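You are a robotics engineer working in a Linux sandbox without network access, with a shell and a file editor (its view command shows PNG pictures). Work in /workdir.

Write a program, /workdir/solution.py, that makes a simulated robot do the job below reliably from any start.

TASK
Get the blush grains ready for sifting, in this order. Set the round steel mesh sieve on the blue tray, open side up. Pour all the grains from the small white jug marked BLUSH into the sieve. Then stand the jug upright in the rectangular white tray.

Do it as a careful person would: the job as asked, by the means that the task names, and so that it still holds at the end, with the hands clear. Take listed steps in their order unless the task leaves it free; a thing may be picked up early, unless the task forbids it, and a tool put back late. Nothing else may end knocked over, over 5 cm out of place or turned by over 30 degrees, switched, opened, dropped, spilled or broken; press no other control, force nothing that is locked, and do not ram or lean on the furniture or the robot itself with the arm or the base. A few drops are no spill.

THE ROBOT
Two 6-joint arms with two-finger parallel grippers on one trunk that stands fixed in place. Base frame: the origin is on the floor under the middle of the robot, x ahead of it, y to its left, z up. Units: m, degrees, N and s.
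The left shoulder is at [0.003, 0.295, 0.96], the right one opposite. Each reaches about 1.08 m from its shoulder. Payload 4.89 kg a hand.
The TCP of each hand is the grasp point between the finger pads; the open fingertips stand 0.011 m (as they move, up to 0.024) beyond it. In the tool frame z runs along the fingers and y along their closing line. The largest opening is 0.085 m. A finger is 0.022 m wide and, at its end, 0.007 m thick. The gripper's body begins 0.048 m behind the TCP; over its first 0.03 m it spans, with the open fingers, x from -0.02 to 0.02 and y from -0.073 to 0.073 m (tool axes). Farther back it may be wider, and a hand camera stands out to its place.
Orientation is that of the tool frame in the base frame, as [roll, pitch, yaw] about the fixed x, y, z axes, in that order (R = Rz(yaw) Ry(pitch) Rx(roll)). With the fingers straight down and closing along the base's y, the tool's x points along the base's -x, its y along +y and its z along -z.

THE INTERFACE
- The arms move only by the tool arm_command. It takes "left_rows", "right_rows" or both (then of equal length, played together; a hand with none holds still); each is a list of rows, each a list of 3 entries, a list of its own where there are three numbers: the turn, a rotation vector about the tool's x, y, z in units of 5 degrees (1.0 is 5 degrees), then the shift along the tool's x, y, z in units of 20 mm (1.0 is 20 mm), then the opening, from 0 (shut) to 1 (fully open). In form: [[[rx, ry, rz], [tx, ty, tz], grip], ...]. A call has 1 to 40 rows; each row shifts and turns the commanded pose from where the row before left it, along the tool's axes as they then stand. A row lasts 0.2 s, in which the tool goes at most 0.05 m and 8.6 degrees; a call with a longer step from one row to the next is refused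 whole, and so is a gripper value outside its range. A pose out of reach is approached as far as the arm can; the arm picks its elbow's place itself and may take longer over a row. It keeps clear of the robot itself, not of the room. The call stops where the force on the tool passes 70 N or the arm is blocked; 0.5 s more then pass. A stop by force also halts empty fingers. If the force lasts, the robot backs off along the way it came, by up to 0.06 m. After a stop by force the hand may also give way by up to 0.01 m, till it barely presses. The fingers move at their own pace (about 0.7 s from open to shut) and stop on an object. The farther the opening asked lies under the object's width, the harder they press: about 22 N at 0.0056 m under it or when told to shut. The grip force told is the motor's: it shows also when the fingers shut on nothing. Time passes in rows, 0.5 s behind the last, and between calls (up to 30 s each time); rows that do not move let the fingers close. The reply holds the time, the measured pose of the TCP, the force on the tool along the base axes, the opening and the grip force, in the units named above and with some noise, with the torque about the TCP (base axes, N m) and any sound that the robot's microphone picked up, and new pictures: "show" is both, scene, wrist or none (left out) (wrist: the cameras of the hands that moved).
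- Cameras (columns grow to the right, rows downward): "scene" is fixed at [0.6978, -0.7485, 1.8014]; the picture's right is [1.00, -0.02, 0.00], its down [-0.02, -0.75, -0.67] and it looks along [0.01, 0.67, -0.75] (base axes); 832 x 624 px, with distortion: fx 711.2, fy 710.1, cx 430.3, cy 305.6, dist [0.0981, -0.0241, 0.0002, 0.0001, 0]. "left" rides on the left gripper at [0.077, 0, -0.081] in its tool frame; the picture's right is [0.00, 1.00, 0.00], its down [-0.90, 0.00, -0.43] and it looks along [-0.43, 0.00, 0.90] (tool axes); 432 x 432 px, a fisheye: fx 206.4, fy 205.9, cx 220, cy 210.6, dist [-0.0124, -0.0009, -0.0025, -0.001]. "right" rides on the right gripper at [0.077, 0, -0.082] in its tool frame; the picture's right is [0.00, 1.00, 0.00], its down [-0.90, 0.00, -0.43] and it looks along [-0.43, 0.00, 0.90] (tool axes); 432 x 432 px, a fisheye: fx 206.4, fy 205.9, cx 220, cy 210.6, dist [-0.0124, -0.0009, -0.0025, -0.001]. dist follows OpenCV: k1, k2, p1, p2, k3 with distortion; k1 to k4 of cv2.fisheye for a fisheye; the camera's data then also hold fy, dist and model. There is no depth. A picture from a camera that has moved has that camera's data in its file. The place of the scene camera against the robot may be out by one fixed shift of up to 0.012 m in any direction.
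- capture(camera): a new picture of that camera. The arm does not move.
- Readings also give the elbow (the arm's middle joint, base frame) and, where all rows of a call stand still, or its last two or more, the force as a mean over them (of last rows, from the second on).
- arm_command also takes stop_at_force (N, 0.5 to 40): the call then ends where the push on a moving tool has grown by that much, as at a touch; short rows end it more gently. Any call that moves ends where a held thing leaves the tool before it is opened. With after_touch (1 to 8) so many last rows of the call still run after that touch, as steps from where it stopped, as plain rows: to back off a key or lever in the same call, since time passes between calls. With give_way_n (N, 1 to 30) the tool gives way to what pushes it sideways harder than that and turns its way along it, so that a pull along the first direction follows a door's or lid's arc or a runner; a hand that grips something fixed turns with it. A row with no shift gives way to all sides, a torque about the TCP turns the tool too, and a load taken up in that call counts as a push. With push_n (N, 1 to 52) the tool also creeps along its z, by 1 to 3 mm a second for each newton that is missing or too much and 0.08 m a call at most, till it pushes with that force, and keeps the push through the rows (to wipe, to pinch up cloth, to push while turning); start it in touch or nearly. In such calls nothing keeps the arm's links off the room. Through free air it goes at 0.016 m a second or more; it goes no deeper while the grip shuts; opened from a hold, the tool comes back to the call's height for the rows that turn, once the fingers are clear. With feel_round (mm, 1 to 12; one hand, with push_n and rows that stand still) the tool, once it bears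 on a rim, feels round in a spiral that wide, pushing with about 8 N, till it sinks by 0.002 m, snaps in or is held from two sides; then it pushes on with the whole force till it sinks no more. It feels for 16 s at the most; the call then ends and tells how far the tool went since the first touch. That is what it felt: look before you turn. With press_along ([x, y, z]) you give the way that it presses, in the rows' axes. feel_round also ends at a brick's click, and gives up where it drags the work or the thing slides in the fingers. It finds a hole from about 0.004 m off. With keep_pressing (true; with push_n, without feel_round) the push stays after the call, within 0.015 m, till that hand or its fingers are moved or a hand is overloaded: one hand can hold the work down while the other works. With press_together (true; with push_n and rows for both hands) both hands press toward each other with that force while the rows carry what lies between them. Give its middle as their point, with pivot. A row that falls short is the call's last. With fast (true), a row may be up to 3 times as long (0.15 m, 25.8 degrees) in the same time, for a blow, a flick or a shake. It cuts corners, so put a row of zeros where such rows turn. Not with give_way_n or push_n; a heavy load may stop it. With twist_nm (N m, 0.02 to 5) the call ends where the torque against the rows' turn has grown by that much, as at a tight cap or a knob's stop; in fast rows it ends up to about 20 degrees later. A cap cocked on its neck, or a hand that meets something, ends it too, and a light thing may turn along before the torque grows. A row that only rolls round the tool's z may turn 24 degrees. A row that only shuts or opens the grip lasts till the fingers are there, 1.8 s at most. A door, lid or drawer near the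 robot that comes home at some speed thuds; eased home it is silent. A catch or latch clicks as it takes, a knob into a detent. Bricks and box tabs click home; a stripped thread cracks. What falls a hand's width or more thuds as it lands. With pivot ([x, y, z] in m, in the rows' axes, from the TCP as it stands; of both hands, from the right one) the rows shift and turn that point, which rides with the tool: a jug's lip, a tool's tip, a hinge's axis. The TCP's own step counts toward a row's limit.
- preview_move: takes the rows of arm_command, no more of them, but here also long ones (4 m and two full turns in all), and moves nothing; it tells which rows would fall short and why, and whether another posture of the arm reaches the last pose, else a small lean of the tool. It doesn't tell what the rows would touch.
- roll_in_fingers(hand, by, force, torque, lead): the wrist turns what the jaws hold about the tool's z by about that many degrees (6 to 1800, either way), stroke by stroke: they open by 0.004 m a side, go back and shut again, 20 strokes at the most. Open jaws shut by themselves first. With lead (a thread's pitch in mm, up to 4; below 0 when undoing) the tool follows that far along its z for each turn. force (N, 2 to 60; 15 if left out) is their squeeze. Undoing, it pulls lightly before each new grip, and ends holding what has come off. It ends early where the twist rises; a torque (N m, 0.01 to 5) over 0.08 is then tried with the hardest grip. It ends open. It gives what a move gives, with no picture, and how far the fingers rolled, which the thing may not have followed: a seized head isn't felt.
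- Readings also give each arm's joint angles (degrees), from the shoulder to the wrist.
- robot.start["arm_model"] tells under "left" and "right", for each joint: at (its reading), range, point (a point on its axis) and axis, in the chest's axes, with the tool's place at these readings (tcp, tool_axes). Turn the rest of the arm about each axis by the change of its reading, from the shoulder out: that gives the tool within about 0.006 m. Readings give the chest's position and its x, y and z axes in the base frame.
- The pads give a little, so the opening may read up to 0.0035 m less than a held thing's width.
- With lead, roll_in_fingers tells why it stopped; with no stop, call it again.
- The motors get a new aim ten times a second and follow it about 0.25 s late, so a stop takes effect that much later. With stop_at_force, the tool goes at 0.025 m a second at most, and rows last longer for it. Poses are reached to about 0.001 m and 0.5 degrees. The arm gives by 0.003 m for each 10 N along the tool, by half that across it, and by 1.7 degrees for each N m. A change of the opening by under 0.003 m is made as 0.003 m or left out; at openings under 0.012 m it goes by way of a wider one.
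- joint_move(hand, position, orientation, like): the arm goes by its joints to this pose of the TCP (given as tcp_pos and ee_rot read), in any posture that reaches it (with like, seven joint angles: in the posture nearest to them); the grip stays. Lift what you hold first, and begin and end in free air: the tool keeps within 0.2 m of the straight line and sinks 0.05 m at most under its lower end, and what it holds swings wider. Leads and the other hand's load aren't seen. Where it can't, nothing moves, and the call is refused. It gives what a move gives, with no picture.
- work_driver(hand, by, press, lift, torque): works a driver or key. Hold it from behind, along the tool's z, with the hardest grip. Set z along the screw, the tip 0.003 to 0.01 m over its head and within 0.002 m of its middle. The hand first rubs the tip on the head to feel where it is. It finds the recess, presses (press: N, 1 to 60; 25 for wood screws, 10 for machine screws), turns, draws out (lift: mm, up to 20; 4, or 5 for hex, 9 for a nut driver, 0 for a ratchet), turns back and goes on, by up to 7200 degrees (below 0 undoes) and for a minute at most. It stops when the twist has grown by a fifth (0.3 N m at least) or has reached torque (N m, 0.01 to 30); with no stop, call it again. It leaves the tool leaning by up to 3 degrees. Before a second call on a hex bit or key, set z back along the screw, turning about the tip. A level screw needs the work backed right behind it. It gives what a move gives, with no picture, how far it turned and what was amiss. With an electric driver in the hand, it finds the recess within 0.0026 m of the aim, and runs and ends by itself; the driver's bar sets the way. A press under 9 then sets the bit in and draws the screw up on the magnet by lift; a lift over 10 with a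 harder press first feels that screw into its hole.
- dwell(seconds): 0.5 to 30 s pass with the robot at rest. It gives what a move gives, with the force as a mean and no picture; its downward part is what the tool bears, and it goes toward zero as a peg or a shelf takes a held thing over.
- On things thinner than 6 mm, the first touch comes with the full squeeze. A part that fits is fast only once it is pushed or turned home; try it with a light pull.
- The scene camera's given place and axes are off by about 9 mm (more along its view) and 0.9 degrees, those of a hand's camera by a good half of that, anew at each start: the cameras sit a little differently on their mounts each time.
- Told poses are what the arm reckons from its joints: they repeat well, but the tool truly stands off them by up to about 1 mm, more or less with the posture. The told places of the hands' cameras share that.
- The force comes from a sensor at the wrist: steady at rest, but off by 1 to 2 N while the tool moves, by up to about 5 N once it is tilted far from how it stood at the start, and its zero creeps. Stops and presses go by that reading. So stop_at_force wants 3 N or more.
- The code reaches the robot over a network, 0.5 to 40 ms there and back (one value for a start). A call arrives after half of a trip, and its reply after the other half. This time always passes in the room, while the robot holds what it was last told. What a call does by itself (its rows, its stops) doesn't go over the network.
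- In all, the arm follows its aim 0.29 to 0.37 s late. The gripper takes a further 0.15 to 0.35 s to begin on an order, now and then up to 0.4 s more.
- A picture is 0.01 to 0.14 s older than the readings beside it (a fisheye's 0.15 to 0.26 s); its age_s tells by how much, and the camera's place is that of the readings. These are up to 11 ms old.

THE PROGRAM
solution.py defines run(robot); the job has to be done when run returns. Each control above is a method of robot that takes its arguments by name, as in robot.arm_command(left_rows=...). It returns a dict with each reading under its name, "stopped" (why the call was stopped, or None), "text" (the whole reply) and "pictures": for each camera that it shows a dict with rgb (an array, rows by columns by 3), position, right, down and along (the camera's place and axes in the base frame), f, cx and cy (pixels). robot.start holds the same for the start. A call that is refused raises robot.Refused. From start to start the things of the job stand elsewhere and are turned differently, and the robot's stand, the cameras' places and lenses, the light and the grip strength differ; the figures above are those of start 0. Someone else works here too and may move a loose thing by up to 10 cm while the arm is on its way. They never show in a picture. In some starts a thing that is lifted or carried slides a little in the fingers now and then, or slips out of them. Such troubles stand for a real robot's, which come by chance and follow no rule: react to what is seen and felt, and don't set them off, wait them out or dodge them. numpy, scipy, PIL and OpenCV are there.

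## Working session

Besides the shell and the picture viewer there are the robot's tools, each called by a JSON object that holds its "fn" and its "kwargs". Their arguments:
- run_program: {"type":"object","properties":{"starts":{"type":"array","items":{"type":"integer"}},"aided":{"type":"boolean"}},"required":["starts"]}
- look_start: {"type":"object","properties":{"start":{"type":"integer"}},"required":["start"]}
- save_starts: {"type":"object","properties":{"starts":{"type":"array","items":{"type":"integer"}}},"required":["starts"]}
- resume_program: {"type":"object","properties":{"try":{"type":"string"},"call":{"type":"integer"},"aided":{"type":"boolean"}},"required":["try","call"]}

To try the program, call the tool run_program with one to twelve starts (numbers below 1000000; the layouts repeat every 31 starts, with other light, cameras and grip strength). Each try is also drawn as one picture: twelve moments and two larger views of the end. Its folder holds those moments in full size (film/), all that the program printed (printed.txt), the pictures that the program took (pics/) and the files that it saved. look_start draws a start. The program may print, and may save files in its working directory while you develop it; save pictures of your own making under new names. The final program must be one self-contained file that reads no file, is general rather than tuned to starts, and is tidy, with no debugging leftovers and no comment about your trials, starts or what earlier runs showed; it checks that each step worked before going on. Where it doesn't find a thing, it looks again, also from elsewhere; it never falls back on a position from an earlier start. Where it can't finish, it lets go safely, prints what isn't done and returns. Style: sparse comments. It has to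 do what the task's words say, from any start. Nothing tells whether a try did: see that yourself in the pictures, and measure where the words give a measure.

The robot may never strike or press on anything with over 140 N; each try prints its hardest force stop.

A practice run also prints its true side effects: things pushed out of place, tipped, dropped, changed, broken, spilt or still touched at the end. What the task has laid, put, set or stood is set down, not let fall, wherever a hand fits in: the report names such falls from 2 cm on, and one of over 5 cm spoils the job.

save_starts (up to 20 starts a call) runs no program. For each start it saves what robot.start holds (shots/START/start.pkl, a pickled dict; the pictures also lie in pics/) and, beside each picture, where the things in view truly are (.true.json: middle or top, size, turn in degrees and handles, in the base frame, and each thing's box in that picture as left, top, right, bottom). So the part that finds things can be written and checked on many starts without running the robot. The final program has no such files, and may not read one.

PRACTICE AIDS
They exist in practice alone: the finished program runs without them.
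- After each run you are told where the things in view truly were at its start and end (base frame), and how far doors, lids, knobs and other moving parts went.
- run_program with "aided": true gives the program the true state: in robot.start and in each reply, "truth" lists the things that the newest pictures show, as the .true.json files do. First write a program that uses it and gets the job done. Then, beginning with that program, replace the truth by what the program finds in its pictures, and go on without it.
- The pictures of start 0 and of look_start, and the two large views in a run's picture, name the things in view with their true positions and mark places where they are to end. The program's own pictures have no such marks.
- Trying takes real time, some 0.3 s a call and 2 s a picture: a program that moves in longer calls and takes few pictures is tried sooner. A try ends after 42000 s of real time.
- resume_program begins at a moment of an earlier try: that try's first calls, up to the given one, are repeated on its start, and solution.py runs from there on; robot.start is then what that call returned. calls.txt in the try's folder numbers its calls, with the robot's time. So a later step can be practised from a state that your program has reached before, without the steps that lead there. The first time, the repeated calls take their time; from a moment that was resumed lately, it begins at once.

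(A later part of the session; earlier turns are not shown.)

```bash
cd /workdir; cat dev/p1_base.py dev/p2a_view.py dev/p2b_models.py
```

```text
"""Set the sieve on the blue tray, pour the jug's grains into it, stand the jug in the white tray."""
import collections
import copy
import itertools

import cv2
import numpy as np
from scipy import ndimage
from scipy.spatial.transform import Rotation, Slerp

UP = np.array([0.0, 0.0, 1.0])
SIDES = ("left", "right")
NAMES = {"sieve": "sieve", "jug": "jug", "blue": "blue tray", "white": "white tray"}

BENCH_HEIGHT = 0.88
SIEVE_RADIUS, SIEVE_HEIGHT, SIEVE_WALL = 0.1, 0.05, 0.003
JUG_RADIUS, JUG_HEIGHT, JUG_FOOT_RADIUS = 0.03, 0.08, 0.0275
LIP = np.array([0.038, 0.0, JUG_HEIGHT])  # jug frame: origin under the axis, x toward the spout
JUG_MIDDLE = np.array([-0.0195, 0.0, 0.0])  # halfway between the spout's tip and the handle's back
HANDLE_GRIP = np.array([-0.062, 0.0, 0.062])
HANDLE_RADIUS = 0.006
TRAYS = {"blue": (0.231, 0.181, 0.05), "white": (0.212, 0.172, 0.04)}
TRAY_FLOOR, TRAY_CORNER, TRAY_LIP = 0.004, 0.016, 0.0085
CLUTTER_HEIGHT = 0.105

FULL_OPENING = 0.085
CAMERA_PLACE = np.array([0.077, 0.0, -0.081])
LOOKOUTS = ((0.66, 0.12, 0), (0.68, 0.38, 0), (0.86, 0.16, 20))  # the camera's x and |y|, and the hand's tilt
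MOST_STEPS, MOST_VAIN_SURVEYS = 36, 6
APPROACH, HOVER, MARGIN = 0.07, 0.025, 0.015
HANDLE_TILTS = (40, 35, 45, 30, 50)
FIRST_TIPS, POUR_ANGLES = (10, 30, 45, 60, 75), (125, 135, 145)

Grasp = collections.namedtuple("Grasp", "thing opening narrowest widest margin lift")
WALL = Grasp("sieve", 0.036, 0.0012, 0.009, 0.006, 0.08)
HANDLE = Grasp("jug", 0.034, 0.008, 0.016, 0.004, 0.125)
BODY = Grasp("jug", FULL_OPENING, 0.048, 0.066, 0.002, 0.04)


class Trouble(Exception):
    """A step went wrong; the job looks again and retries."""


# ---------------------------------------------------------------- geometry

def rot(axis, degrees):
    return Rotation.from_rotvec(np.multiply.outer(np.radians(degrees), np.asarray(axis, float))).as_matrix()


def frame(R, p):
    R, p = np.asarray(R, float), np.asarray(p, float)
    T = np.zeros(np.broadcast_shapes(R.shape[:-2], p.shape[:-1]) + (4, 4))
    T[..., :3, :3], T[..., :3, 3], T[..., 3, 3] = R, p, 1.0
    return T


def apply(T, points):
    return np.asarray(points) @ np.swapaxes(T[..., :3, :3], -1, -2) + T[..., None, :3, 3]


def moved(T, shift):
    return frame(T[..., :3, :3], T[..., :3, 3] + shift)


def backed(T, distance):
    return moved(T, -distance * T[:3, 2])


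def upright(x, y, z, yaw):
    return frame(rot(UP, yaw), [x, y, z])


def lying(side):
    """The jug lying on one side and its handle, with its mouth toward x."""
    return frame(rot([0, 1, 0], 88) @ rot(UP, -109 * side), [-JUG_HEIGHT / 2, 0, JUG_FOOT_RADIUS])


def heading(degrees):
    a = np.radians(degrees)
    return np.stack([np.cos(a), np.sin(a), 0 * a], -1)


def bearing(v):
    return np.degrees(np.arctan2(v[1], v[0]))


def wrap(degrees):
    return (degrees + 180.0) % 360.0 - 180.0


def lean(T):
    return np.degrees(np.arccos(np.clip(T[2, 2], -1, 1)))


def apart(A, B):
    """Distance and angle between two poses."""
    turn = Rotation.from_matrix(A[:3, :3].T @ B[:3, :3]).magnitude()
    return np.linalg.norm(A[:3, 3] - B[:3, 3]), np.degrees(turn)


def by_cost(options):
    return [option for _, option in sorted(options, key=lambda pair: pair[0])]


def tool_axes(azimuth, tilt=0.0, camera_ahead=False):
    """Fingers down and leaning by `tilt` toward `azimuth`, closing across that direction."""
    R = rot(UP, azimuth) @ rot([0, 1, 0], 180.0 - tilt)
    return R @ rot(UP, 180.0) if camera_ahead else R


def line(*stops, n=8):
    """Poses along straight legs through the stops."""
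    stops = np.array(stops)
    return sample(stops, np.linspace(0, len(stops) - 1, n * (len(stops) - 1) + 1))


def sample(path, at):
    index = np.arange(len(path))
    at = np.clip(at, 0, index[-1])
    R = Slerp(index, Rotation.from_matrix(path[:, :3, :3]))(at).as_matrix()
    return frame(R, np.stack([np.interp(at, index, path[:, k, 3]) for k in range(3)], -1))


class Kinematics:
    """Closed-form kinematics of one arm, elbow up; the left arm is solved as a mirrored right one."""

    def __init__(self, start, side):
        model = start["arm_model"][side]
        p, axes = np.array(model["point"]), np.array(model["axis"])
        self.mirror = np.array([1.0, -1.0 if side == "left" else 1.0, 1.0])
        self.shoulder = np.array(start["chest position"]) + p[0]
        self.upper = np.linalg.norm(np.cross(p[3] - p[1], axes[1]))
        self.fore = np.linalg.norm(np.cross(p[4] - p[3], axes[1]))
        self.offset = abs((p[5] - p[0]) @ axes[1])
        self.wrist = abs((p[6] - p[5]) @ axes[5])
        self.hand = abs((np.array(model["tcp"]) - p[5]) @ axes[6])
        self.limits = np.array(model["range"])[[0, 1, 3, 4, 5, 6]] + [4.0, -4.0]
        self.limits[4] = 22.0, 158.0  # away from the wrist's singular poses

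    def solve(self, poses):
        """Joint angles, spare reach, and the points elbow, forearm's end, wrist 1 and wrist 2."""
        m = self.mirror
        x, z = poses[:, :3, 0] * m, poses[:, :3, 2] * m
        w2 = (poses[:, :3, 3] - self.shoulder) * m - self.hand * z
        flat = np.maximum(np.hypot(w2[:, 0], w2[:, 1]), self.offset + 1e-6)
        q1 = np.arctan2(w2[:, 1], w2[:, 0]) - np.arcsin(self.offset / flat)
        h = heading(np.degrees(q1))
        n = np.cross(UP, h)
        q5 = np.arccos(np.clip((z * n).sum(1), -1, 1))
        e = np.cross(z, n) / np.maximum(np.sin(q5), 1e-9)[:, None]
        q6 = np.arctan2((np.cross(x, e) * z).sum(1), -(e * x).sum(1))
        w1 = w2 - self.wrist * e
        out, up = (w1 * h).sum(1), w1[:, 2]
        span = np.hypot(out, up)
        q3 = np.arccos(np.clip((span ** 2 - self.upper ** 2 - self.fore ** 2) / (2 * self.upper * self.fore), -1, 1))
        q2 = np.arctan2(out, up) - np.arctan2(self.fore * np.sin(q3), self.upper + self.fore * np.cos(q3))
        q4 = q2 + q3 + np.pi / 2 - np.arctan2((e * h).sum(1), e[:, 2])
        q = np.degrees(np.stack([q1, q2, q3, q4, q5, q6], -1))
        q[:, 3] = 100 + wrap(q[:, 3] - 100)
        elbow = self.upper * (np.sin(q2)[:, None] * h + np.cos(q2)[:, None] * UP)
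        points = np.stack([elbow, w1 - self.offset * n, w1, w2], 1) * m + self.shoulder
        return q, self.upper + self.fore - span, points

    def poses(self, q):
        h = heading(q[:, 0])
        n = np.cross(UP, h)
        _, q2, q3, q4, q5, q6 = np.radians(q).T[:, :, None]

        def link(a):
            return np.sin(a) * h + np.cos(a) * UP

        e = link(q2 + q3 - q4 + np.pi / 2)
        z = np.sin(q5) * np.cross(n, e) + np.cos(q5) * n
        x = -np.cos(q6) * e - np.sin(q6) * np.cross(z, e)
        p = self.upper * link(q2) + self.fore * link(q2 + q3) + self.offset * n + self.wrist * e + self.hand * z
        x, z = x * self.mirror, z * self.mirror
        return frame(np.stack([x, np.cross(z, x), z], -1), p * self.mirror + self.shoulder)


# ---------------------------------------------------------------- pictures

def read(image, uv):
    uv = np.asarray(uv, np.float32)
    return cv2.remap(image, uv[..., 0], uv[..., 1], cv2.INTER_LINEAR)


def disc(radius):
    return cv2.getStructuringElement(cv2.MORPH_ELLIPSE, (2 * radius + 1,) * 2)


def edge_quality(gx, gy, nx, ny):
    """How clear an edge with this normal is (0 to 1), its strength, and the rise in brightness across it."""
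    across, along = gx * nx + gy * ny, gx * ny - gy * nx
    power = (across ** 2).mean(2)
    strength = np.sqrt(power)
    quality = strength / (strength + 0.015) * (power / (power + (along ** 2).mean(2) + 1e-5)) ** 3
    return quality, strength, across.sum(2)


class View:
    """A hand camera's picture, with its edges and the part that the hand doesn't hide."""

    def __init__(self, picture, tool, opening, mount=np.eye(4)):
        self.lens = [picture[k] for k in ("f", "fy", "cx", "cy", "dist")]
        axes = Rotation.from_matrix(np.array([picture[k] for k in ("right", "down", "along")]).T).as_matrix()
        self.camera = frame(axes, picture["position"]) @ mount
        self.eye, self.tool = self.camera[:3, 3], tool
        self.rgb = np.asarray(picture["rgb"], np.float32)
        tone = cv2.GaussianBlur(np.log(self.rgb + 30), (0, 0), 0.8)
        self.gx, self.gy = (cv2.Sobel(tone, cv2.CV_32F, *d, scale=1 / 8) for d in ((1, 0), (0, 1)))
        self.lit = np.zeros(tone.shape[:2], np.uint8)
        cv2.circle(self.lit, (round(picture["cx"]), round(picture["cy"])), round(picture["f"] * 1.015), 1, -1)
        self.lit[[0, 1, -2, -1]] = self.lit[:, [0, 1, -2, -1]] = 0
        self.open = self.lit.copy()
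        for corners in hand_boxes(opening):
            self.open &= 1 - self.shape(apply(tool, corners), 3)
        turns = heading(np.arange(12) * 15.0)
        self.field = np.array([cv2.dilate(edge_quality(self.gx, self.gy, c, s)[0] * self.open, disc(2))
                               for c, s, _ in turns.astype(np.float32)])

    def project(self, points):
        fx, fy, cx, cy, k = self.lens
        x, y, z = np.moveaxis((points - self.eye) @ self.camera[:3, :3], -1, 0)
        r = np.hypot(x, y) + 1e-12
        a = np.arctan2(r, z)
        a2 = np.minimum(a * a, 2.0)
        s = a * (1 + a2 * (k[0] + a2 * (k[1] + a2 * (k[2] + a2 * k[3])))) / r
        return np.stack([fx * x * s + cx, fy * y * s + cy], -1)

    def shape(self, points, grow=0):
        """Mask of a convex body, given by points on it."""
        points = np.asarray(points)
        pairs = (points[:, None] + points[None]).reshape(-1, 3) / 2 if len(points) < 12 else points
        hull = cv2.convexHull(np.round(self.project(pairs)).astype(np.int32))
        mask = cv2.fillConvexPoly(np.zeros_like(self.lit), hull, 1)
        return cv2.dilate(mask, disc(grow))

    def behind(self, bodies):
        """The same view without what these bodies hide."""
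        view = copy.copy(self)
        for points in bodies:
            view.open = view.open & (1 - self.shape(points, 3))
        return view

    def sees(self, points):
        return read(self.open, self.project(points)[None])[0] > 0

    def outline(self, model, pose):
        """A model's edge points that are in view: in space, in the picture, their normals and contrasts."""
        edges = model(apply(np.linalg.inv(pose), self.eye)[0])
        points = apply(pose, edges[:, :3])
        uv = self.project(points)
        along, out = (self.project(points + 1e-4 * edges[:, k:k + 3] @ pose[:3, :3].T) - uv for k in (3, 6))
        normal = along[:, ::-1] * [1, -1] / (np.linalg.norm(along, axis=1, keepdims=True) + 1e-12)
        normal *= np.where((normal * out).sum(1) < 0, -1, 1)[:, None]
        keep = self.sees(points)
        return points[keep], uv[keep], normal[keep], edges[keep, 9]

    def nearest_edges(self, uv, normal, contrast, reach):
        """Offset (pixels) to the best edge along each normal, and how good that edge is (0 to 1)."""
        offsets = np.arange(-reach - 0.5, reach + 0.6, 0.5)
        at = uv[:, None] + offsets[:, None] * normal[:, None]
        quality, strength, rise = edge_quality(read(self.gx, at), read(self.gy, at), *normal.T[:, :, None, None])
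        quality *= np.where(rise * contrast[:, None] < 0, 0.4, 1.0)
        a, b, c = strength[:, :-2], strength[:, 1:-1], strength[:, 2:]
        place = offsets[1:-1] + 0.25 * (c - a) / np.maximum(2 * b - a - c, 1e-9)
        quality = np.where((b >= a) & (b > c), quality[:, 1:-1], 0) * np.exp(-0.5 * (offsets[1:-1] / reach) ** 2)
        best = np.arange(len(uv)), quality.argmax(1)
        return np.where(quality[best] > 0, place[best], 0), quality[best]

    def match(self, model, pose):
        _, uv, normal, contrast = self.outline(model, pose)
        return self.nearest_edges(uv, normal, contrast, 1.5)[1] if len(uv) else np.zeros(0)

    def rough_match(self, point_sets, normal):
        uv = np.round(self.project(point_sets)).astype(int)
        u, v = (np.clip(uv[..., k], 0, self.field.shape[2 - k] - 1) for k in (0, 1))
        return self.field[np.round(bearing(normal.T) / 15).astype(int) % 12, v, u].sum(1)

    def colours(self, points):
        uv = self.project(points)[None]
        return read(self.rgb, uv)[0][read(self.open, uv)[0] > 0]

    def grains(self, rim):
        """The share of the area within a rim that is redder than the rest of it."""
        inside = (self.shape(rim) & self.open) > 0
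        red, green, _ = cv2.GaussianBlur(self.rgb, (0, 0), 1.0)[inside].T
        redness = (red - green) / (red + green + 20)
        return (redness > np.percentile(redness, 30) + 0.075).mean() if inside.any() else 0.0


def hand_boxes(opening):
    half = opening / 2
    ahead = 0.0135 * np.sqrt(max(1 - (half / 0.0425) ** 2.6, 0))
    boxes = [itertools.product((-0.021, 0.021), (-0.036, 0.036), (-0.085, -0.047))]
    for s in (-1, 1):
        boxes.append(itertools.product((-0.011, 0.011), (s * half, s * (half + 0.012)), (ahead - 0.03, ahead + 0.011)))
        boxes.append([(x, s * y, z) for x in (-0.02, 0.02) for y, z in (
            (half + 0.001, ahead - 0.027), (half + 0.03, ahead - 0.028), (0.5 * half + 0.06, -0.075), (0.006, -0.075))])
    return [np.array(list(box)) for box in boxes]


def nudges(about, changes):
    """Base-frame motions that shift and turn (m, radians) along the axes of the frame `about`."""
    changes = np.asarray(changes)
    return about @ frame(Rotation.from_rotvec(changes[..., 3:]).as_matrix(), changes[..., :3]) @ np.linalg.inv(about)


def fit(views, model, pose, spread, about=None, reaches=(8, 5, 3, 2, 2), least=50):
    """Pulls a model's edges onto those in the pictures. `spread` says how far it may shift along and turn about
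    the axes of `about` (m, degrees). Gives the pose and the mean quality of at `least` so many edge points."""
    about = frame(np.eye(3), pose[:3, 3]) if about is None else about
    axes, scale = about[:3, :3], np.r_[spread[:3], np.radians(spread[3:])]
    start, change = pose, np.zeros(6)
    for reach in reaches:
        pivot = apply(about, change[:3] * scale[:3])
        rows, offsets, weights = [], [], []
        for view in views:
            points, uv, normal, contrast = view.outline(model, pose)
            if len(points) < 8:
                continue
            offset, quality = view.nearest_edges(uv, normal, contrast, reach)
            slope = np.stack([((view.project(points + 1e-4 * e) - uv) * normal).sum(1) / 1e-4 for e in np.eye(3)], 1)
            rows.append(np.c_[slope @ axes, np.cross(points - pivot, slope) @ axes] * scale)
            offsets.append(offset)
            weights.append(quality ** 2)
        if not rows:
            return pose, 0.0
        A, b, trust = np.vstack(rows), np.concatenate(offsets), np.concatenate(weights) / 2
        step = np.zeros(6)
        for width in (1.0, 0.6, 0.35, 0.25):
            w = trust / (1 + ((b - A @ step) / max(width * reach, 0.6)) ** 2) ** 2
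            step = np.linalg.solve((A.T * w) @ A + np.eye(6), (A.T * w) @ b - change)
        change = change + step
        pose = nudges(about, change * scale) @ start
    qualities = np.concatenate([view.match(model, pose) for view in views])
    return pose, qualities.sum() / max(len(qualities), least)


def scan(views, model, shapes, centres, tile):
    """Coarse search: tries each shape (a pose at x = y = 0) all over each tile. The likeliest poses, best first."""
    spots = np.array([[x, y, 0] for x, y in itertools.product((np.arange(13) - 6) * tile / 13, repeat=2)])
    found = []
    for centre in centres:
        middle = centre + shapes[0][:3, 3]
        seen = [view.sees(middle + spots * 0.2 / tile).mean() / np.linalg.norm(middle - view.eye) ** 2 for view in views]
        scores = np.zeros((len(shapes), len(spots)))
        for score, shape in zip(scores, shapes):
            count = 0
            for view in (views[k] for k in np.argsort(seen)[::-1][:2] if seen[k] > 0):
                points, _, normal, _ = (a[::3] for a in view.outline(model, moved(shape, centre)))
                score += view.rough_match(points + spots[:, None], normal)
                count += len(points)
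            score /= count + 15
        for k in np.argsort(-scores.max(1))[:1 + len(shapes) // 12]:
            found.append((-scores[k].max(), moved(shapes[k], centre + spots[scores[k].argmax()])))
    return by_cost(found)


# ---------------------------------------------------------------- edge models

# straight edges of one open finger in the tool frame: from, to (mm), and the brighter side
FINGER_EDGES = np.array([
    [[11.4, 43.7, 3.8], [11.3, 43.7, -24.4], [0, 1, 0]],
    [[-10.5, 42.6, 5.3], [-10.3, 42.5, -24.6], [0, -1, 0]],
    [[6.3, 42.8, 9.9], [-6.8, 42.7, 9.8], [0, 0, 1]],
    [[11.2, 49.3, -7.0], [11.2, 49.2, -26.1], [0, -1, 0]],
    [[17.1, 37.6, -58.6], [17.3, 28.9, -68.8], [0, 1, 0]],
    [[-11.7, 61.4, -47.0], [-12.3, 59.3, -66.2], [0, -1, 0]],
    [[12.0, 73.3, -44.3], [11.2, 72.1, -59.6], [0, 1, 0]],
    [[10.0, 13.8, -49.6], [9.9, 6.8, -49.6], [0, 0, 1]],
    [[9.9, 5.8, -50.1], [9.8, 1.5, -51.3], [0, 0, 1]]])
HANDLE_BENDS = [[x, 0, z] for x, z in ((-0.034, 0.07), (-0.058, 0.0675), (-0.0665, 0.064), (-0.07, 0.056),
                                       (-0.07, 0.03), (-0.0665, 0.0225), (-0.058, 0.02), (-0.034, 0.02))]


def edge(points, along, out, contrast=0):
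    """Edge points with their direction, their outer side, and +1 or -1 if that side is brighter or darker."""
    return np.c_[np.hstack(np.broadcast_arrays(points, along, out)), np.full(len(points), contrast)]


def circle(radius, z, count):
    out = heading(np.arange(count) * 360.0 / count)
    return radius * out + z * UP, np.cross(UP, out), out


def curve(points, count):
    """Evenly spaced points along a polyline, and its direction there."""
    points = np.asarray(points, float)
    run = np.append(0, np.cumsum(np.linalg.norm(np.diff(points, axis=0), axis=1)))
    marks = np.linspace(0, run[-1], 2 * count + 1)
    dense = np.stack([np.interp(marks, run, c) for c in points.T], -1)
    along = dense[2::2] - dense[:-2:2]
    return dense[1::2], along / np.linalg.norm(along, axis=1, keepdims=True)


def loop(points, count):
    points, along = curve(points, count)
    return points, along, np.cross(along, UP)


def through_mouth(points, eye, radius, top):
    """Whether points in an open cylinder can be seen through its mouth."""
    mouth = points + (eye - points) * ((top - points[:, 2]) / (eye[2] - points[:, 2]))[:, None]
    return (np.hypot(mouth[:, 0], mouth[:, 1]) < radius) & (eye[2] > top)


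def tray_rim(name, inset, count):
    centres = np.array([[1, 1, 0], [-1, 1, 0], [-1, -1, 0], [1, -1, 0]]) * (np.array(TRAYS[name]) / 2 - TRAY_CORNER)
    arcs = [c + (TRAY_CORNER - inset) * heading(90.0 * k + np.linspace(0, 90, 7)) for k, c in enumerate(centres)]
    return loop(np.vstack(arcs + [arcs[0][:1]]) + TRAYS[name][2] * UP, count)


def jug_rim(radius, count):
    angles = np.linspace(0, 360, 73)
    spout = (LIP[0] - JUG_RADIUS) * np.clip(1 - np.abs(wrap(angles)) / 36.0, 0, 1) ** 1.6
    return loop((radius + spout)[:, None] * heading(angles) + JUG_HEIGHT * UP, count)


SIEVE_EDGES = [edge(*circle(SIEVE_RADIUS - SIEVE_WALL, SIEVE_HEIGHT, 96), 1), edge(*circle(SIEVE_RADIUS, SIEVE_HEIGHT, 96)),
               edge(*circle(SIEVE_RADIUS - 0.0005, 0.0, 48)), edge(*circle(SIEVE_RADIUS - 0.0078, 0.0035, 48), -1)]
JUG_EDGES = [edge(*jug_rim(JUG_RADIUS + 0.0007, 48), -1), edge(*jug_rim(JUG_RADIUS - 0.0032, 48), 1),
             edge(*circle(JUG_FOOT_RADIUS - 0.001, 0.0, 36), -1)]
TRAY_EDGES = {name: np.vstack([edge(*tray_rim(name, 0.0, 110), contrast), edge(*tray_rim(name, TRAY_LIP, 60), 1)])
              for name, contrast in (("blue", 0), ("white", -1))}
HANDLE_LINE = curve(HANDLE_BENDS, 20)


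def facing(edges, eye):
    return ((eye - edges[:, :3]) * edges[:, 6:9]).sum(1)


def sieve_model(eye):
    inner, outer, foot, mesh = SIEVE_EDGES
    near = facing(outer, eye) > 0
    return np.vstack([inner[~near], outer[near], foot[facing(foot, eye) > 0.03],
                      mesh[through_mouth(mesh[:, :3], eye, SIEVE_RADIUS - 0.008, SIEVE_HEIGHT)]])


def jug_model(eye):
    outer, inner, foot = JUG_EDGES
    near, flat = facing(outer, eye) > 0, np.hypot(eye[0], eye[1])
    parts = [outer[~near], inner[near]] if eye[2] > JUG_HEIGHT + 0.01 else [outer[near]]
    parts.append(foot[(facing(foot, eye) > 0.02) & (np.abs(foot[:, 1]) > 0.009) | (eye[2] < 0)])
    slope = (JUG_RADIUS - JUG_FOOT_RADIUS) / JUG_HEIGHT
    tangent = (JUG_FOOT_RADIUS + slope * eye[2]) / max(flat, 1e-6)
    for side in (-1, 1) if tangent < 0.6 else ():
        out = heading(bearing(eye) + side * np.degrees(np.arccos(tangent)))
        parts.append(edge(*curve([(JUG_FOOT_RADIUS + slope * z) * out + z * UP for z in (0.003, 0.07)], 10), out, -1))
    middle, along = HANDLE_LINE
    sight = (eye - middle) / np.linalg.norm(eye - middle, axis=1, keepdims=True)
    across = np.cross(along, sight)
    slant = np.linalg.norm(across, axis=1)
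    across /= slant[:, None] + 1e-12
    ray = middle[:, None] + np.linspace(0.005, 0.13, 14)[:, None] * sight[:, None]
    hidden = (np.hypot(ray[..., 0], ray[..., 1]) < JUG_RADIUS + 0.001) & (np.abs(ray[..., 2] - 0.04) < 0.04)
    for side in (-1, 1):
        parts.append(edge(middle + side * HANDLE_RADIUS * across, along, side * across, -1)[~hidden.any(1) & (slant > 0.3)])
    return np.vstack(parts)


MODELS = {"sieve": sieve_model, "jug": jug_model,
          "blue": lambda eye: TRAY_EDGES["blue"], "white": lambda eye: TRAY_EDGES["white"]}


def find_mount(view):
    """How the camera sits against its told place, from the open fingers; and how well they match."""
    view.open = view.lit
    fingers = np.linalg.inv(view.camera) @ view.tool
    edges = np.vstack([edge(*curve(apply(fingers, e[:2] / 1000), 8), fingers[:3, :3] @ e[2], 1)
                       for e in np.vstack([FINGER_EDGES, FINGER_EDGES * [1, -1, 1]])])

    def model(eye):
        return edges

    points, _, normal, _ = view.outline(model, view.camera)
    shifts = np.array(list(itertools.product(np.linspace(-0.018, 0.018, 19), repeat=3))) @ view.camera[:3, :3].T
    uv = view.project(points + shifts[:, None])
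    rise = sum(read(cv2.GaussianBlur(g.mean(2) * view.lit, (0, 0), 1.5), uv) * n
               for g, n in zip((view.gx, view.gy), normal.T))
    best = np.argsort(-(rise / (np.abs(rise) + 0.02)).mean(1))[:3]
    pose, quality = max((fit([view], model, moved(view.camera, shift), [0.006] * 3 + [0.35] * 3, view.camera,
                             (4, 3, 2, 2)) for shift in shifts[best]), key=lambda found: found[1])
    return np.linalg.inv(pose) @ view.camera, quality
```

```bash
cd /workdir; cat dev/p2c_map.py dev/p2d_eyes.py
```

```text
def hull(name, pose):
    """Points whose convex hull holds the thing."""
    if name == "sieve":
        top = circle(SIEVE_RADIUS, SIEVE_HEIGHT, 32)[0]
    elif name == "jug":
        top = np.vstack([jug_rim(JUG_RADIUS, 24)[0], [[-0.076, y, 0.072] for y in (-HANDLE_RADIUS, HANDLE_RADIUS)]])
    else:
        top = tray_rim(name, 0.0, 48)[0]
    return apply(pose, np.vstack([top, top * [1, 1, 0]]))


def opened(mask, radius):
    return cv2.morphologyEx(mask.astype(np.uint8), cv2.MORPH_OPEN, disc(radius)) > 0


class BenchMap:
    """Where the bench has been seen to be bare: smooth, and joined to the bench round the things of the job."""
    CELL, CORNER, SIZE = 0.003, np.array([0.3, -0.75]), (320, 530)

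    def __init__(self, views, things):
        xy = self.CORNER + self.CELL * np.moveaxis(np.indices(self.SIZE), 0, -1)
        points = np.dstack([xy, np.full(self.SIZE, BENCH_HEIGHT)])
        hulls = [hull(name, pose) for name, pose in things.items()]
        rough = np.full(self.SIZE, np.inf)
        for view in views:
            tone = np.log(view.rgb + 30).mean(2)
            detail = np.abs(cv2.GaussianBlur(tone, (0, 0), 1.0) - cv2.GaussianBlur(tone, (0, 0), 2.2))
            uv = view.project(points)
            seen = read(cv2.erode(view.behind(hulls).open, disc(2)), uv) > 0
            seen &= np.linalg.norm(points - view.eye, axis=-1) < 0.6
            detail = read(cv2.GaussianBlur(detail, (0, 0), 2.0), uv)
            if seen.any():
                usual = max(np.percentile(detail[seen], 30), 0.003)
                rough[seen] = np.minimum(rough, detail / usual)[seen]
        beside = np.min([gap_to(name, pose, points) for name, pose in things.items()], 0)
        smooth = (rough < 2.4) | (beside < 0.018) | (np.isinf(rough) & (beside < 0.06))
        parts = ndimage.label(opened(smooth, 10))[0]
        bare = np.isin(parts, parts[(beside < 0.002) & (parts > 0)]) | (beside < 0.018)
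        bare = ndimage.binary_dilation(bare, iterations=8, mask=opened(smooth, 3))
        first = int(np.median(bare.argmax(0)[bare.any(0)]))
        self.front = self.CORNER[0] + self.CELL * first
        bare[:first + 4] = True
        bare = ~opened(~bare, 4)
        bare[max(first - 7, 0):first + 8] &= bare[first + 8]  # things may reach up to the bench's front edge
        self.distance = (ndimage.distance_transform_edt(bare) - ndimage.distance_transform_edt(~bare)) * self.CELL

    def clutter(self, xy):
        """Distance from the nearest place where something unknown may stand."""
        cell = np.clip(np.round((xy - self.CORNER) / self.CELL).astype(int), 0, np.array(self.SIZE) - 1)
        return self.distance[cell[..., 0], cell[..., 1]] - 0.003


# ---------------------------------------------------------------- finding things

# how far a fit may shift and turn a thing (m, degrees)
FLAT = (0.02, 0.02, 1e-5, 1e-3, 1e-3, 15.0)
FREE = (0.02, 0.02, 0.01, 8.0, 8.0, 15.0)
IN_HAND = {"sieve": (0.002, 0.001, 0.004, 2.5, 7.0, 4.0), "jug": (0.004, 0.001, 0.004, 1.0, 9.0, 1.5)}
FOUND = {"sieve": 0.36, "jug": 0.33, "blue": 0.36, "white": 0.4}
SURE, FEW_POINTS = 0.55, 22
RIM_HEIGHT = BENCH_HEIGHT + TRAYS["blue"][2]
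LEVELS = {"sieve": [BENCH_HEIGHT, RIM_HEIGHT], "jug": [BENCH_HEIGHT, RIM_HEIGHT + 0.004],
          "blue": [BENCH_HEIGHT], "white": [BENCH_HEIGHT]}
WHOLE_BENCH = [np.array([x, y, 0]) for x in np.arange(0.5, 1.15, 0.1) for y in np.arange(-0.6, 0.65, 0.1)]


def best(fits):
    return max(fits, key=lambda found: found[1])


def standing(name, level, like=None):
    """Upright poses to try; a tray's are turned much `like` a given pose, for one corner looks like another."""
    yaws = {"sieve": [0], "jug": range(0, 360, 20)}.get(name, range(0, 180, 5))
    if name in TRAYS and like is not None:
        yaws = bearing(like[:3, 0]) + np.arange(-30, 31, 5)
    return [upright(0, 0, level, yaw) for yaw in yaws]


def fallen(name, level):
    if name == "sieve":
        return [frame(rot(heading(axis), tilt), (level + SIEVE_RADIUS * np.sin(np.radians(tilt))) * UP)
                for tilt in (8, 15, 22, 30) for axis in range(0, 360, 20)]
    heel = np.array([-JUG_FOOT_RADIUS, 0, 0])
    on_handle = frame(rot([0, 1, 0], -23), heel) @ frame(np.eye(3), -heel)
    return [upright(0, 0, level, yaw) @ shape for yaw in range(0, 360, 12) for shape in (lying(1), lying(-1), on_handle)]


def right_colour(name, pose, views):
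    """The share of the thing's rim that has the thing's colour."""
    if name == "sieve":
        return 1.0
    rim = jug_rim(JUG_RADIUS - 0.001, 24)[0] if name == "jug" else tray_rim(name, TRAY_LIP / 2, 60)[0]
    rgb = np.vstack([view.colours(apply(pose, rim)) for view in views]) + 1
    right = rgb[:, 2] > 1.5 * rgb[:, 0] if name == "blue" else rgb.max(1) < 1.5 * rgb.min(1)
    return right.sum() / max(len(right), 1)


def shows_well(view, name, pose):
    """Near enough, and not edge-on to the sieve, whose rim would then fit any straight edge."""
    eye = apply(np.linalg.inv(pose), view.eye)[0]
    return np.linalg.norm(eye) < 0.55 and (name != "sieve" or eye[2] > SIEVE_HEIGHT + 0.05)


def refine(name, pose, views, spread, least=50):
    views = [view for view in views if shows_well(view, name, pose)]
    if not views:
        return pose, 0.0
    pose, quality = fit(views, MODELS[name], pose, spread, least=least)
    return pose, quality * min(right_colour(name, pose, views) / 0.85, 1.0)


def polish(name, pose, views, spread, least=50):
    """Refines from several starts, since a jug fits nearly as well turned, and a tray shifted by its lip."""
    starts = [(0, 0, 0, 0)]
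    if name == "jug":
        starts += [(0, 0, 0, turn) for turn in ((-10, 10) if lean(pose) < 45 else range(20, 360, 20))]
    elif name in TRAYS:
        starts += [(*(TRAY_LIP * heading(way)), 0) for way in range(0, 360, 45)]
    return best(refine(name, pose @ upright(*start), views, spread, least) for start in starts)


def fit_in_hand(name, view, pose):
    model, spread = MODELS[name], IN_HAND[name]
    slides = nudges(view.tool, np.random.default_rng(0).normal(size=(4000, 6)) * np.r_[spread[:3], np.radians(spread[3:])])
    points, _, normal, _ = (a[::2] for a in view.outline(model, pose))
    likely = slides[np.argsort(-view.rough_match(apply(slides, points), normal))[:6]]
    return best(fit([view], model, start, spread, view.tool, (5, 3, 2, 2)) for start in [pose, *(likely @ pose)])


class Scene:
    """Where the things of the job are, as the hand cameras have shown them."""

    def __init__(self):
        self.things, self.map, self.front = {}, None, 0.0

    def room(self, *without):
        return Room({name: pose for name, pose in self.things.items() if name not in without}, self.map)

    def offset(self, name, base):
        return apply(np.linalg.inv(self.things[base]), self.things[name][:3, 3])[0]

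    def settle(self, name, pose, views):
        """Lets a found thing lean as it likes, and stands it flat again if it hardly does."""
        pose, quality = refine(name, pose, views, FREE)
        level = min(LEVELS[name], key=lambda z: abs(z - pose[2, 3]))
        if name == "jug" and any(gap_to(tray, self.things[tray], np.append(pose[:2, 3], level + TRAY_FLOOR / 2)) < 0
                                 for tray in TRAYS if tray in self.things):
            level += TRAY_FLOOR
        if lean(pose) < (4 if name == "sieve" else 15) and abs(level - pose[2, 3]) < 0.01:
            flat, flat_quality = refine(name, upright(*pose[:2, 3], level, bearing(pose[:3, 0])), views, FLAT)
            if flat_quality > 0.8 * quality:
                return flat, flat_quality
        return pose, quality

    def unhidden(self, name, views, held):
        hiders = [other for other in (("sieve", "jug") if name in TRAYS else held) if other in self.things]
        return [view.behind([hull(other, self.things[other]) for other in hiders]) for view in views]

    def supported(self, name, pose):
        """Whether the thing would be over the bench; a raised jug has to be in the sieve."""
        middle = apply(pose, 0.04 * UP)[0]
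        if name == "jug" and pose[2, 3] > RIM_HEIGHT:
            return np.linalg.norm((middle - self.things["sieve"][:3, 3])[:2]) < SIEVE_RADIUS
        return middle[0] > self.front - 0.01

    def search(self, name, views, centres, tile, held):
        """The thing's likeliest pose and its quality. Only a thing that was seen before is sought lying or leaning."""
        masked, last, found = self.unhidden(name, views, held), self.things.get(name), (None, 0.0)
        families = [(standing(name, level, last if len(views) == 1 else None), FLAT, centres, 1.0) for level in LEVELS[name]]
        if last is not None:
            found = polish(name, last, masked, FLAT if lean(last) < 1 else FREE, FEW_POINTS)
            near = [centre for centre in centres if np.linalg.norm((centre - last[:3, 3])[:2]) < 0.27]
            levels = {"sieve": [BENCH_HEIGHT], "jug": LEVELS["jug"]}.get(name, [])
            families += [(fallen(name, level), FREE, near, 1.2) for level in levels if near]
        for shapes, spread, area, doubt in families:
            if found[1] < SURE:
                poses = (pose for pose in scan(views, MODELS[name], shapes, area, tile)
                         if self.supported(name, pose) and right_colour(name, pose, masked) > 0.5)
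                fits = [refine(name, pose, masked, spread) for pose in itertools.islice(poses, 8 + len(shapes) // 2)]
                fits += [polish(name, best(fits)[0], masked, spread)] if fits else []
                found = best([found] + [new for new in fits if new[1] > doubt * max(found[1], FOUND[name])])
        return self.settle(name, found[0], masked) if name not in TRAYS and found[1] > 0.2 else found

    def locate(self, name, views, centres=WHOLE_BENCH, tile=0.1, held=()):
        pose, quality = self.search(name, views, centres, tile, held)
        if quality < FOUND[name]:
            raise Trouble(f"the {NAMES[name]} isn't seen")
        self.things[name] = pose

    def track(self, name, view, held=()):
        """Looks for a thing in one near picture, round its last place, unless that place is hidden."""
        if len(self.unhidden(name, [view], held)[0].outline(MODELS[name], self.things[name])[0]) < FEW_POINTS:
            return
        x, y, z = self.things[name][:3, 3]
        tile = np.clip(0.3 * np.linalg.norm(view.eye - [x, y, z + 0.05]), 0.045, 0.1)
        steps = tile * np.arange(-round(0.12 / tile), round(0.12 / tile) + 1)
        self.locate(name, [view], [np.array([x + a, y + b, 0]) for a in steps for b in steps], tile, held)

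    def seats(self):
        """Poses of the sieve on the blue tray's rim."""
        x, y = self.things["blue"][:2, 3]
        return [upright(x, y, RIM_HEIGHT, bearing(self.things["sieve"][:3, 0]) + turn) for turn in (0, 30, -30, 60, -60)]

    def sieve_rests(self):
        """Whether the sieve lies level at the height of the blue tray's rim."""
        return lean(self.things["sieve"]) < 6 and abs(self.things["sieve"][2, 3] - RIM_HEIGHT) < 0.012

    def sieve_seated(self):
        return self.sieve_rests() and (np.abs(self.offset("sieve", "blue")[:2]) < (0.025, 0.013)).all()

    def jug_stands_in_tray(self):
        floor = np.array(TRAYS["white"][:2]) / 2 - TRAY_LIP - JUG_FOOT_RADIUS
        return lean(self.things["jug"]) < 5 and (np.abs(self.offset("jug", "white")) < (*floor, 0.01)).all()

    def grains_in(self, name, view):
        radius, z = (JUG_RADIUS - 0.007, JUG_HEIGHT) if name == "jug" else (SIEVE_RADIUS - 0.015, 0.004)
        return view.grains(apply(self.things[name], circle(radius, z, 24)[0])) > 0.004
```

```bash
cd /workdir; cat dev/p3_plan.py
```

```text
# ---------------------------------------------------------------- free space

def ring_of_balls(radius, z, count, size):
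    return np.c_[radius * heading(np.arange(count) * 360.0 / count) + z * UP, np.full(count, size)]


BALLS = {"jug": np.vstack([ring_of_balls(0.024, z, 8, 0.007) for z in (0.007, 0.04, 0.073)]
                          + [[[0.034, 0, 0.076, 0.005], [-0.069, 0, 0.021, 0.008], [-0.05, 0, 0.021, 0.008]]]),
         "sieve": np.vstack([ring_of_balls(0.092, 0.008, 24, 0.008), ring_of_balls(0.05, 0.008, 8, 0.008)])}


def hand_balls(opening):
    half = opening / 2
    finger = np.array([[0, half + 0.003, 0.019 - 0.3 * half, 0.011], [0, half + 0.005, -0.012, 0.013],
                       [0, 0.6 * half + 0.028, -0.035, 0.019], [0, 0.2 * half + 0.045, -0.062, 0.021]])
    body = [[0, 0, -0.07, 0.028], [0, 0, -0.11, 0.044], [0, 0, -0.15, 0.043], [0, 0, -0.195, 0.044],
            [0, 0, -0.24, 0.05], [0, 0, -0.265, 0.046], [-0.047, 0.008, -0.092, 0.021], [-0.047, -0.008, -0.092, 0.021],
            [-0.047, 0, -0.115, 0.024], [0.085, 0, -0.093, 0.024], [0.055, 0, -0.115, 0.015]]
    return np.vstack([finger, finger * [1, -1, 1, 1], body])


def carried(name, hold):
    """A held thing as balls in the tool frame."""
    return np.c_[apply(np.linalg.inv(hold), BALLS[name][:, :3]), BALLS[name][:, 3]]


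def outline_distance(xy, half, corner):
    """Signed distance from a rounded rectangle; with half == corner it is a circle."""
    d = np.abs(xy) - (np.asarray(half) - corner)
    return np.linalg.norm(np.maximum(d, 0), axis=-1) + np.minimum(d.max(-1), 0) - corner


def slab_distance(beside, z, height):
    above = np.maximum(z - height, -z)
    return np.hypot(np.maximum(beside, 0), np.maximum(above, 0)) + np.minimum(np.maximum(beside, above), 0)


def gap_to(name, pose, points):
    local = (points - pose[:3, 3]) @ pose[:3, :3]
    xy, z = local[..., :2], local[..., 2]
    if name == "jug":
        d = np.minimum(outline_distance(xy, JUG_RADIUS, JUG_RADIUS), outline_distance(xy - JUG_MIDDLE[:2], (0.0575, 0.007), 0.007))
        return slab_distance(d, z, JUG_HEIGHT)
    if name == "sieve":
        d = outline_distance(xy, SIEVE_RADIUS, SIEVE_RADIUS)
        return np.minimum(slab_distance(np.abs(d), z, SIEVE_HEIGHT), slab_distance(d, z, 0.005))
    d = outline_distance(xy, np.array(TRAYS[name][:2]) / 2, TRAY_CORNER)
    return np.minimum(slab_distance(np.abs(d + 0.009) - 0.009, z, TRAYS[name][2]), slab_distance(d, z, TRAY_FLOOR))


class Room:
    """The bench, the things of the job, and whatever part of the bench has not been seen to be bare."""

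    def __init__(self, things, bench_map):
        self.things, self.map = things, bench_map

    def aside(self, points):
        """Distance from all that stands on the bench or behind it."""
        x, y, z = np.moveaxis(points, -1, 0)
        clutter = self.map.clutter(points[..., :2]) if self.map else np.full(z.shape, -1.0)
        gaps = [gap_to(name, pose, points) for name, pose in self.things.items()]
        gaps.append(slab_distance(clutter, z - BENCH_HEIGHT, CLUTTER_HEIGHT))
        # a wall, a shelf overhead, and tall apparatus at both ends
        gaps += [1.19 - x, np.maximum(0.9 - x, BENCH_HEIGHT + 0.5 - z), np.maximum(0.8 - x, 0.58 - np.abs(y))]
        return np.min(gaps, 0)

    def gap(self, points):
        return np.minimum(points[..., 2] - BENCH_HEIGHT, self.aside(points))

    def spots(self, near, radius):
        """Bare places on the bench: near and roomy ones first."""
        steps = np.arange(-15, 16) * 0.025
        grid = np.array([[near[0] + a, near[1] + b, BENCH_HEIGHT] for a in steps for b in steps])
        spare = np.minimum(self.aside(grid + 0.03 * UP), grid[:, 0] - self.map.front) - radius
        cost = np.linalg.norm(grid - near, axis=1) - 3 * np.minimum(spare, 0.04)
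        return grid[spare > 0][np.argsort(cost[spare > 0])]


# ---------------------------------------------------------------- planning

def retreat(grasp):
    return line(grasp, backed(grasp, APPROACH), n=4)


def handle_hold(tilt, skew=0.0):
    """The pinch on the jug's handle that puts the camera over the mouth."""
    return frame(tool_axes(skew, tilt, True), HANDLE_GRIP)


def body_holds(jug):
    """Holds across the jug: from above if it stands, leaning over the mouth if it lies; off centre where room is short."""
    if lean(jug) < 45:
        ways = itertools.product((0, 15), (0, 180, 25, -25, 155, -155), (True, False))
    else:
        ways = itertools.product((50, 60, 40, 70, 90, 105, 125), [bearing(-jug[2, :3])], (True, False))
    holds = [frame(tool_axes(azimuth, tilt, ahead), 0.048 * UP - 0.007 * np.sin(np.radians(tilt)) * heading(azimuth))
             for tilt, azimuth, ahead in ways]
    return [moved(hold, aside * hold[:3, 1]) for aside in (0.0, 0.008, -0.008) for hold in holds]


def shut_hold(grasp, hold):
    """The hold after the pads have shut, which turns the handle flat between them, or centres the jug."""
    if grasp is HANDLE:
        return frame(rot(UP, -90 - bearing(hold[:3, 1])) @ hold[:3, :3], hold[:3, 3])
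    return moved(hold, -(hold[:3, 3] @ hold[:3, 1]) * hold[:3, 1]) if grasp is BODY else hold


class Planner:
    """Finds grasps and free paths for one arm. A hold is the tool's pose in the held thing's frame."""

    def __init__(self, kinematics):
        self.kin = kinematics

    def inward(self, point):
        return heading(bearing((self.kin.shoulder - point).T))

    def gaps(self, path, room, opening, load=None, slack=0.0):
        """At each pose, the gap between the room and the arm with its load; -1 if the path is out of reach.
        The first pose may lie beyond the limits by `slack` (degrees, mm), as a measured one can."""
        q, spare, points = self.kin.solve(path)
        excess = np.c_[self.kin.limits[:, 0] - q, q - self.kin.limits[:, 1], 3 - 1000 * spare].max(1)
        if excess.max() > np.clip(excess[0] + 0.01, 0, slack) or np.abs(np.diff(q, axis=0)).max(initial=0) > 40:
            return np.full(len(path), -1.0)
        elbow, end, w1, w2 = np.moveaxis(points, 1, 0)
        links = [elbow + (end - elbow) * s for s in (0.2, 0.4, 0.55, 0.7, 0.85, 1.0)]
        links += [end + (w1 - end) * s for s in (-0.15, 0.35, 0.7, 1.0)] + [w1 + (w2 - w1) * s for s in (-0.2, 0.5)]
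        balls = hand_balls(opening) if load is None else np.vstack([hand_balls(opening), load])
        gaps = [room.gap(np.stack(links, 1)) - 0.05, room.gap(apply(path, balls[:, :3])) - balls[:, 3]]
        if load is not None:
            gaps.append(apply(path, load[:, :3].mean(0))[..., 0] - room.map.front + 0.02)  # keep it over the bench
        return np.hstack(gaps).min(1)

    def roomy(self, path, room, opening, load=None):
        """Whether a path keeps the margin from the room or, near its ends, as much as these do."""
        gaps = self.gaps(path, room, opening, load, slack=2.5)
        run = np.append(0, np.cumsum(np.linalg.norm(np.diff(path[:, :3, 3], axis=0), axis=1)))
        wanted = np.minimum(gaps[0] + run / 10, gaps[-1] + (run[-1] - run) / 10) - 0.005
        return gaps.min() > (-0.03 if load is None else 0.002) and (gaps > np.minimum(wanted, MARGIN)).all()

    def can_take(self, grasp, tool, room):
        return self.gaps(retreat(tool), room, grasp.opening).min() > grasp.margin

    def can_lift(self, grasp, tool, room):
        path = line(tool, moved(tool, grasp.lift * UP))
        return self.can_take(grasp, tool, room) and self.gaps(path, room, grasp.widest).min() > 0

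    def travel(self, A, B, room, opening):
        """A free path for the empty hand, by as few stops as will do."""
        def ways_out(T):
            raised = moved(T, max(BENCH_HEIGHT + 0.2 - T[2, 3], 0.03) * UP)
            return [[], [raised], [backed(T, 0.08)], [moved(raised, [-0.1, -0.3 * T[1, 3], 0])]]

        middles = [[]] + [[frame(tool_axes(0), self.kin.shoulder * [1, y, 1] + [0.45, 0, 0.22])] for y in (1.0, 0.3)]
        for stops in sorted((sum(way, []) for way in itertools.product(ways_out(A), middles, ways_out(B))), key=len):
            q, spare, _ = self.kin.solve(np.array([A, *stops, B]))
            if spare.min() > 0:
                path = self.kin.poses(np.vstack([q[:1]] + [np.linspace(a, b, 25)[1:] for a, b in zip(q, q[1:])]))
                if self.roomy(path, room, opening):
                    return path
        return None

    def viewpoint(self, start, point, room):
        """A tool pose from which the camera sees a place on the bench from near by."""
        for distance, tilt, turn, ahead in itertools.product((0.26, 0.34), (0, 20, 40), (0, -30, 30), (False, True)):
            R = tool_axes(bearing(-self.inward(point)) + turn, tilt, ahead)
            goal = frame(R, point - R @ (CAMERA_PLACE + [0, 0, distance]))
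            if self.gaps(goal[None], room, FULL_OPENING)[0] > MARGIN and self.travel(start, goal, room, FULL_OPENING) is not None:
                return goal
        return None

    def swing(self, A, B, room, opening, load, pivot, window):
        """A free path between tool poses that turns the load about the vertical, and tilts it within the window."""
        s = np.linspace(0, 1, 41)
        w = np.interp(s, window, (0, 1))
        short = wrap(bearing(B[:3, 1]) - bearing(A[:3, 1]))
        rest = Rotation.from_matrix(A[:3, :3].T @ rot(UP, -short) @ B[:3, :3]).as_rotvec()
        a, b = apply(A, pivot)[0], apply(B, pivot)[0]
        straight = a + np.c_[s, s, w] * (b - a)
        bulge = self.inward(straight) * np.sin(np.pi * s)[:, None]
        for turn in (short, short - np.copysign(360, short)):
            R = rot(UP, s * turn) @ A[:3, :3] @ Rotation.from_rotvec(w[:, None] * rest).as_matrix()
            for bow in (0.0, 0.05, 0.1, 0.17, 0.25):
                path = frame(R, straight + bow * bulge - R @ pivot)
                if self.roomy(path, room, opening, load):
                    return path
        return None

    def route(self, grasp, start, hold, room, stands):
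        """A path that brings a lifted thing to where it can be lowered onto one of the stands, and that stand."""
        load = carried(grasp.thing, hold)

        def raised(tool, height):
            lowest = (apply(tool, load[:, :3])[:, 2] - load[:, 3]).min()
            return moved(tool, max(BENCH_HEIGHT + height - lowest, 0) * UP)

        lifts = {height: line(start, raised(start, height)) for height in (0.04, 0.08, 0.125, 0.145)}
        lifts = {height: up for height, up in lifts.items() if self.gaps(up, room, grasp.widest, slack=2.5).min() > 0}
        for stand in (stand for stand in stands if self.can_take(grasp, stand @ hold, room)):
            over = moved(stand @ hold, HOVER * UP)
            for (height, up), short in itertools.product(lifts.items(), (0.0, 0.03, 0.06)):
                down = line(moved(raised(over, height), short * self.inward(over[:3, 3])), over)
                if self.gaps(down, room, grasp.widest, load).min() < 0.004:
                    continue
                for window in ((0.0, 0.5), (0.3, 1.0)):
                    path = self.swing(up[-1], down[0], room, grasp.widest, load, load[:, :3].mean(0), window)
                    if path is not None:
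                        return np.vstack([up, path]), stand
        return None

    def first_hold(self, grasp, pose, holds, room, stands):
        """The first of the holds with which a thing can be taken and brought to one of the stands."""
        for hold in holds:
            lifted = moved(pose @ hold, grasp.lift * UP)
            if self.can_lift(grasp, pose @ hold, room) and self.route(grasp, lifted, shut_hold(grasp, hold), room, stands):
                return hold
        return None

    def wall_holds(self, sieve, goal):
        """Pinches of the sieve's wall, the easiest first."""
        toward, found = bearing(self.inward(sieve[:3, 3]) @ sieve[:3, :3]), []
        for around, tilt, ahead in itertools.product(range(-180, 180, 15), (0, 15, -15), (False, True)):
            spot = (SIEVE_RADIUS - SIEVE_WALL / 2) * heading(toward + around) + (SIEVE_HEIGHT - 0.011) * UP
            hold = frame(tool_axes(toward + around + 90, tilt, ahead), spot)
            q, spare, _ = self.kin.solve(np.array([sieve, goal]) @ hold)
            effort = abs(around) / 90 + abs(tilt) / 10 + np.abs(q[:, 5]).max() / 200 + max(0.06 - spare.min(), 0) * 30
            found.append((effort, hold))
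        return by_cost(found)

    def tips(self, hold, room, facing, firsts, last):
        """Yields (angles, tool path) for tipping the jug with its lip low over the sieve, the gentlest first."""
        sieve, load = room.things["sieve"][:3, 3], carried("jug", hold)
        ways = itertools.product(facing + np.arange(-180, 180, 10), firsts, (0.0, 0.02, 0.04), (0.015, 0.03))
        for azimuth, first, short, rise in sorted(ways, key=lambda w: abs(w[0] - facing) / 60 + w[1] / 30 + w[2] / 0.016 + w[3] / 0.008):
            angles = np.append(np.arange(first, last, 5.0), last)
            R = rot(UP, azimuth) @ rot([0, 1, 0], angles)
            spot = sieve + short * self.inward(sieve) - 0.012 * heading(azimuth) + (SIEVE_HEIGHT + rise) * UP
            sag = (JUG_HEIGHT + 0.008) * np.maximum(np.cos(np.radians(angles)), 0.0)
            path = frame(R, spot + sag[:, None] * UP - R @ LIP) @ hold
            if self.gaps(path, room, HANDLE.widest, load).min() > 0.009:
                yield angles, path

    def pour(self, start, hold, room, firsts=FIRST_TIPS, last=POUR_ANGLES[0]):
        """(path to the sieve, tipping angles, tipping path), or None."""
        unhold = np.linalg.inv(hold)
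        facing = bearing((start @ unhold)[:3, 1]) - 90
        for angles, tip in itertools.islice(self.tips(hold, room, facing, firsts, last), 60):
            path = self.swing(start, tip[0], room, HANDLE.widest, carried("jug", hold), apply(unhold, LIP)[0], (0.5, 1.0))
            if path is not None:
                return path, angles, tip
        return None

    def tray_stands(self, hold, room):
        """Poses of the jug in the white tray that the arm can reach, the roomiest first."""
        tray, load, found = room.things["white"][:3, 3], carried("jug", hold), []
        inward = self.inward(tray)
        for turn, short in itertools.product(range(-60, 61, 5), (0.0, 0.01, 0.02, 0.03, 0.04)):
            jug = upright(*(tray + TRAY_FLOOR * UP + short * inward), bearing(-inward) + turn) @ frame(np.eye(3), -JUG_MIDDLE)
            down = line(moved(jug, 0.05 * UP), moved(jug, 0.016 * UP), n=2) @ hold
            gap = min(self.gaps(down, room, HANDLE.widest, load).min(), self.gaps(retreat(jug @ hold), room, HANDLE.opening).min())
            if gap > HANDLE.margin:
                spare = self.kin.solve(down)[1].min()
                found.append((short / 8 + abs(turn) * 1e-5 - min(gap, 0.015) - min(spare, 0.02) / 2, jug))
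        return by_cost(found)[:12]

    def handle_tilts(self, room, full):
        """Tilts of the hand on the handle with which the job can go on; first those with which it can be ended."""
        ending = [tilt for tilt in HANDLE_TILTS if self.tray_stands(handle_hold(tilt), room)]
        if not full:
            return ending
        return [tilt for tilt in ending + [tilt for tilt in HANDLE_TILTS if tilt not in ending]
                if any(self.tips(handle_hold(tilt), room, 0, FIRST_TIPS[-1:], POUR_ANGLES[0]))]

    def handle_grip(self, jug, room, tilts=HANDLE_TILTS):
        """A hold on the jug's handle; None if the jug lies or the handle is turned away."""
        holds = [handle_hold(tilt, skew) for tilt in tilts for skew in (0, 8, -8, 14, -14) if lean(jug) < 30]
        return next((hold for hold in holds if self.can_lift(HANDLE, jug @ hold, room)), None)

    def bench_stands(self, name, pose, room):
        """Upright poses on the bare bench near a thing's present one, the least turned first."""
        spots = room.spots(pose[:3, 3], SIEVE_RADIUS + 0.015 if name == "sieve" else 0.06)[:120:3]
        turns = sorted(range(-180, 180, 30), key=abs)
        return [upright(*spot, bearing(pose[:3, 1]) - 90 + turn) for spot in spots for turn in turns]

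    def handy_stands(self, pose, room, still_lying=False):
        """Poses of the jug on the bare bench in which this arm gets at its handle or, still lying, can right it."""
        grasp, shape, hold = HANDLE, np.eye(4), handle_hold(HANDLE_TILTS[0])
        if still_lying:
            shape = upright(0, 0, 0, 180) @ lying(1 if pose[2, 1] < 0 else -1)
            grasp, hold = BODY, body_holds(shape)[0]
        poses = (upright(*spot, bearing(-self.inward(spot)) + turn) @ shape
                 for spot in room.spots(pose[:3, 3], 0.06)[:120:2] for turn in (0, 25, -25, 50, -50))
        return list(itertools.islice((jug for jug in poses if self.can_lift(grasp, jug @ hold, room)), 20))
```

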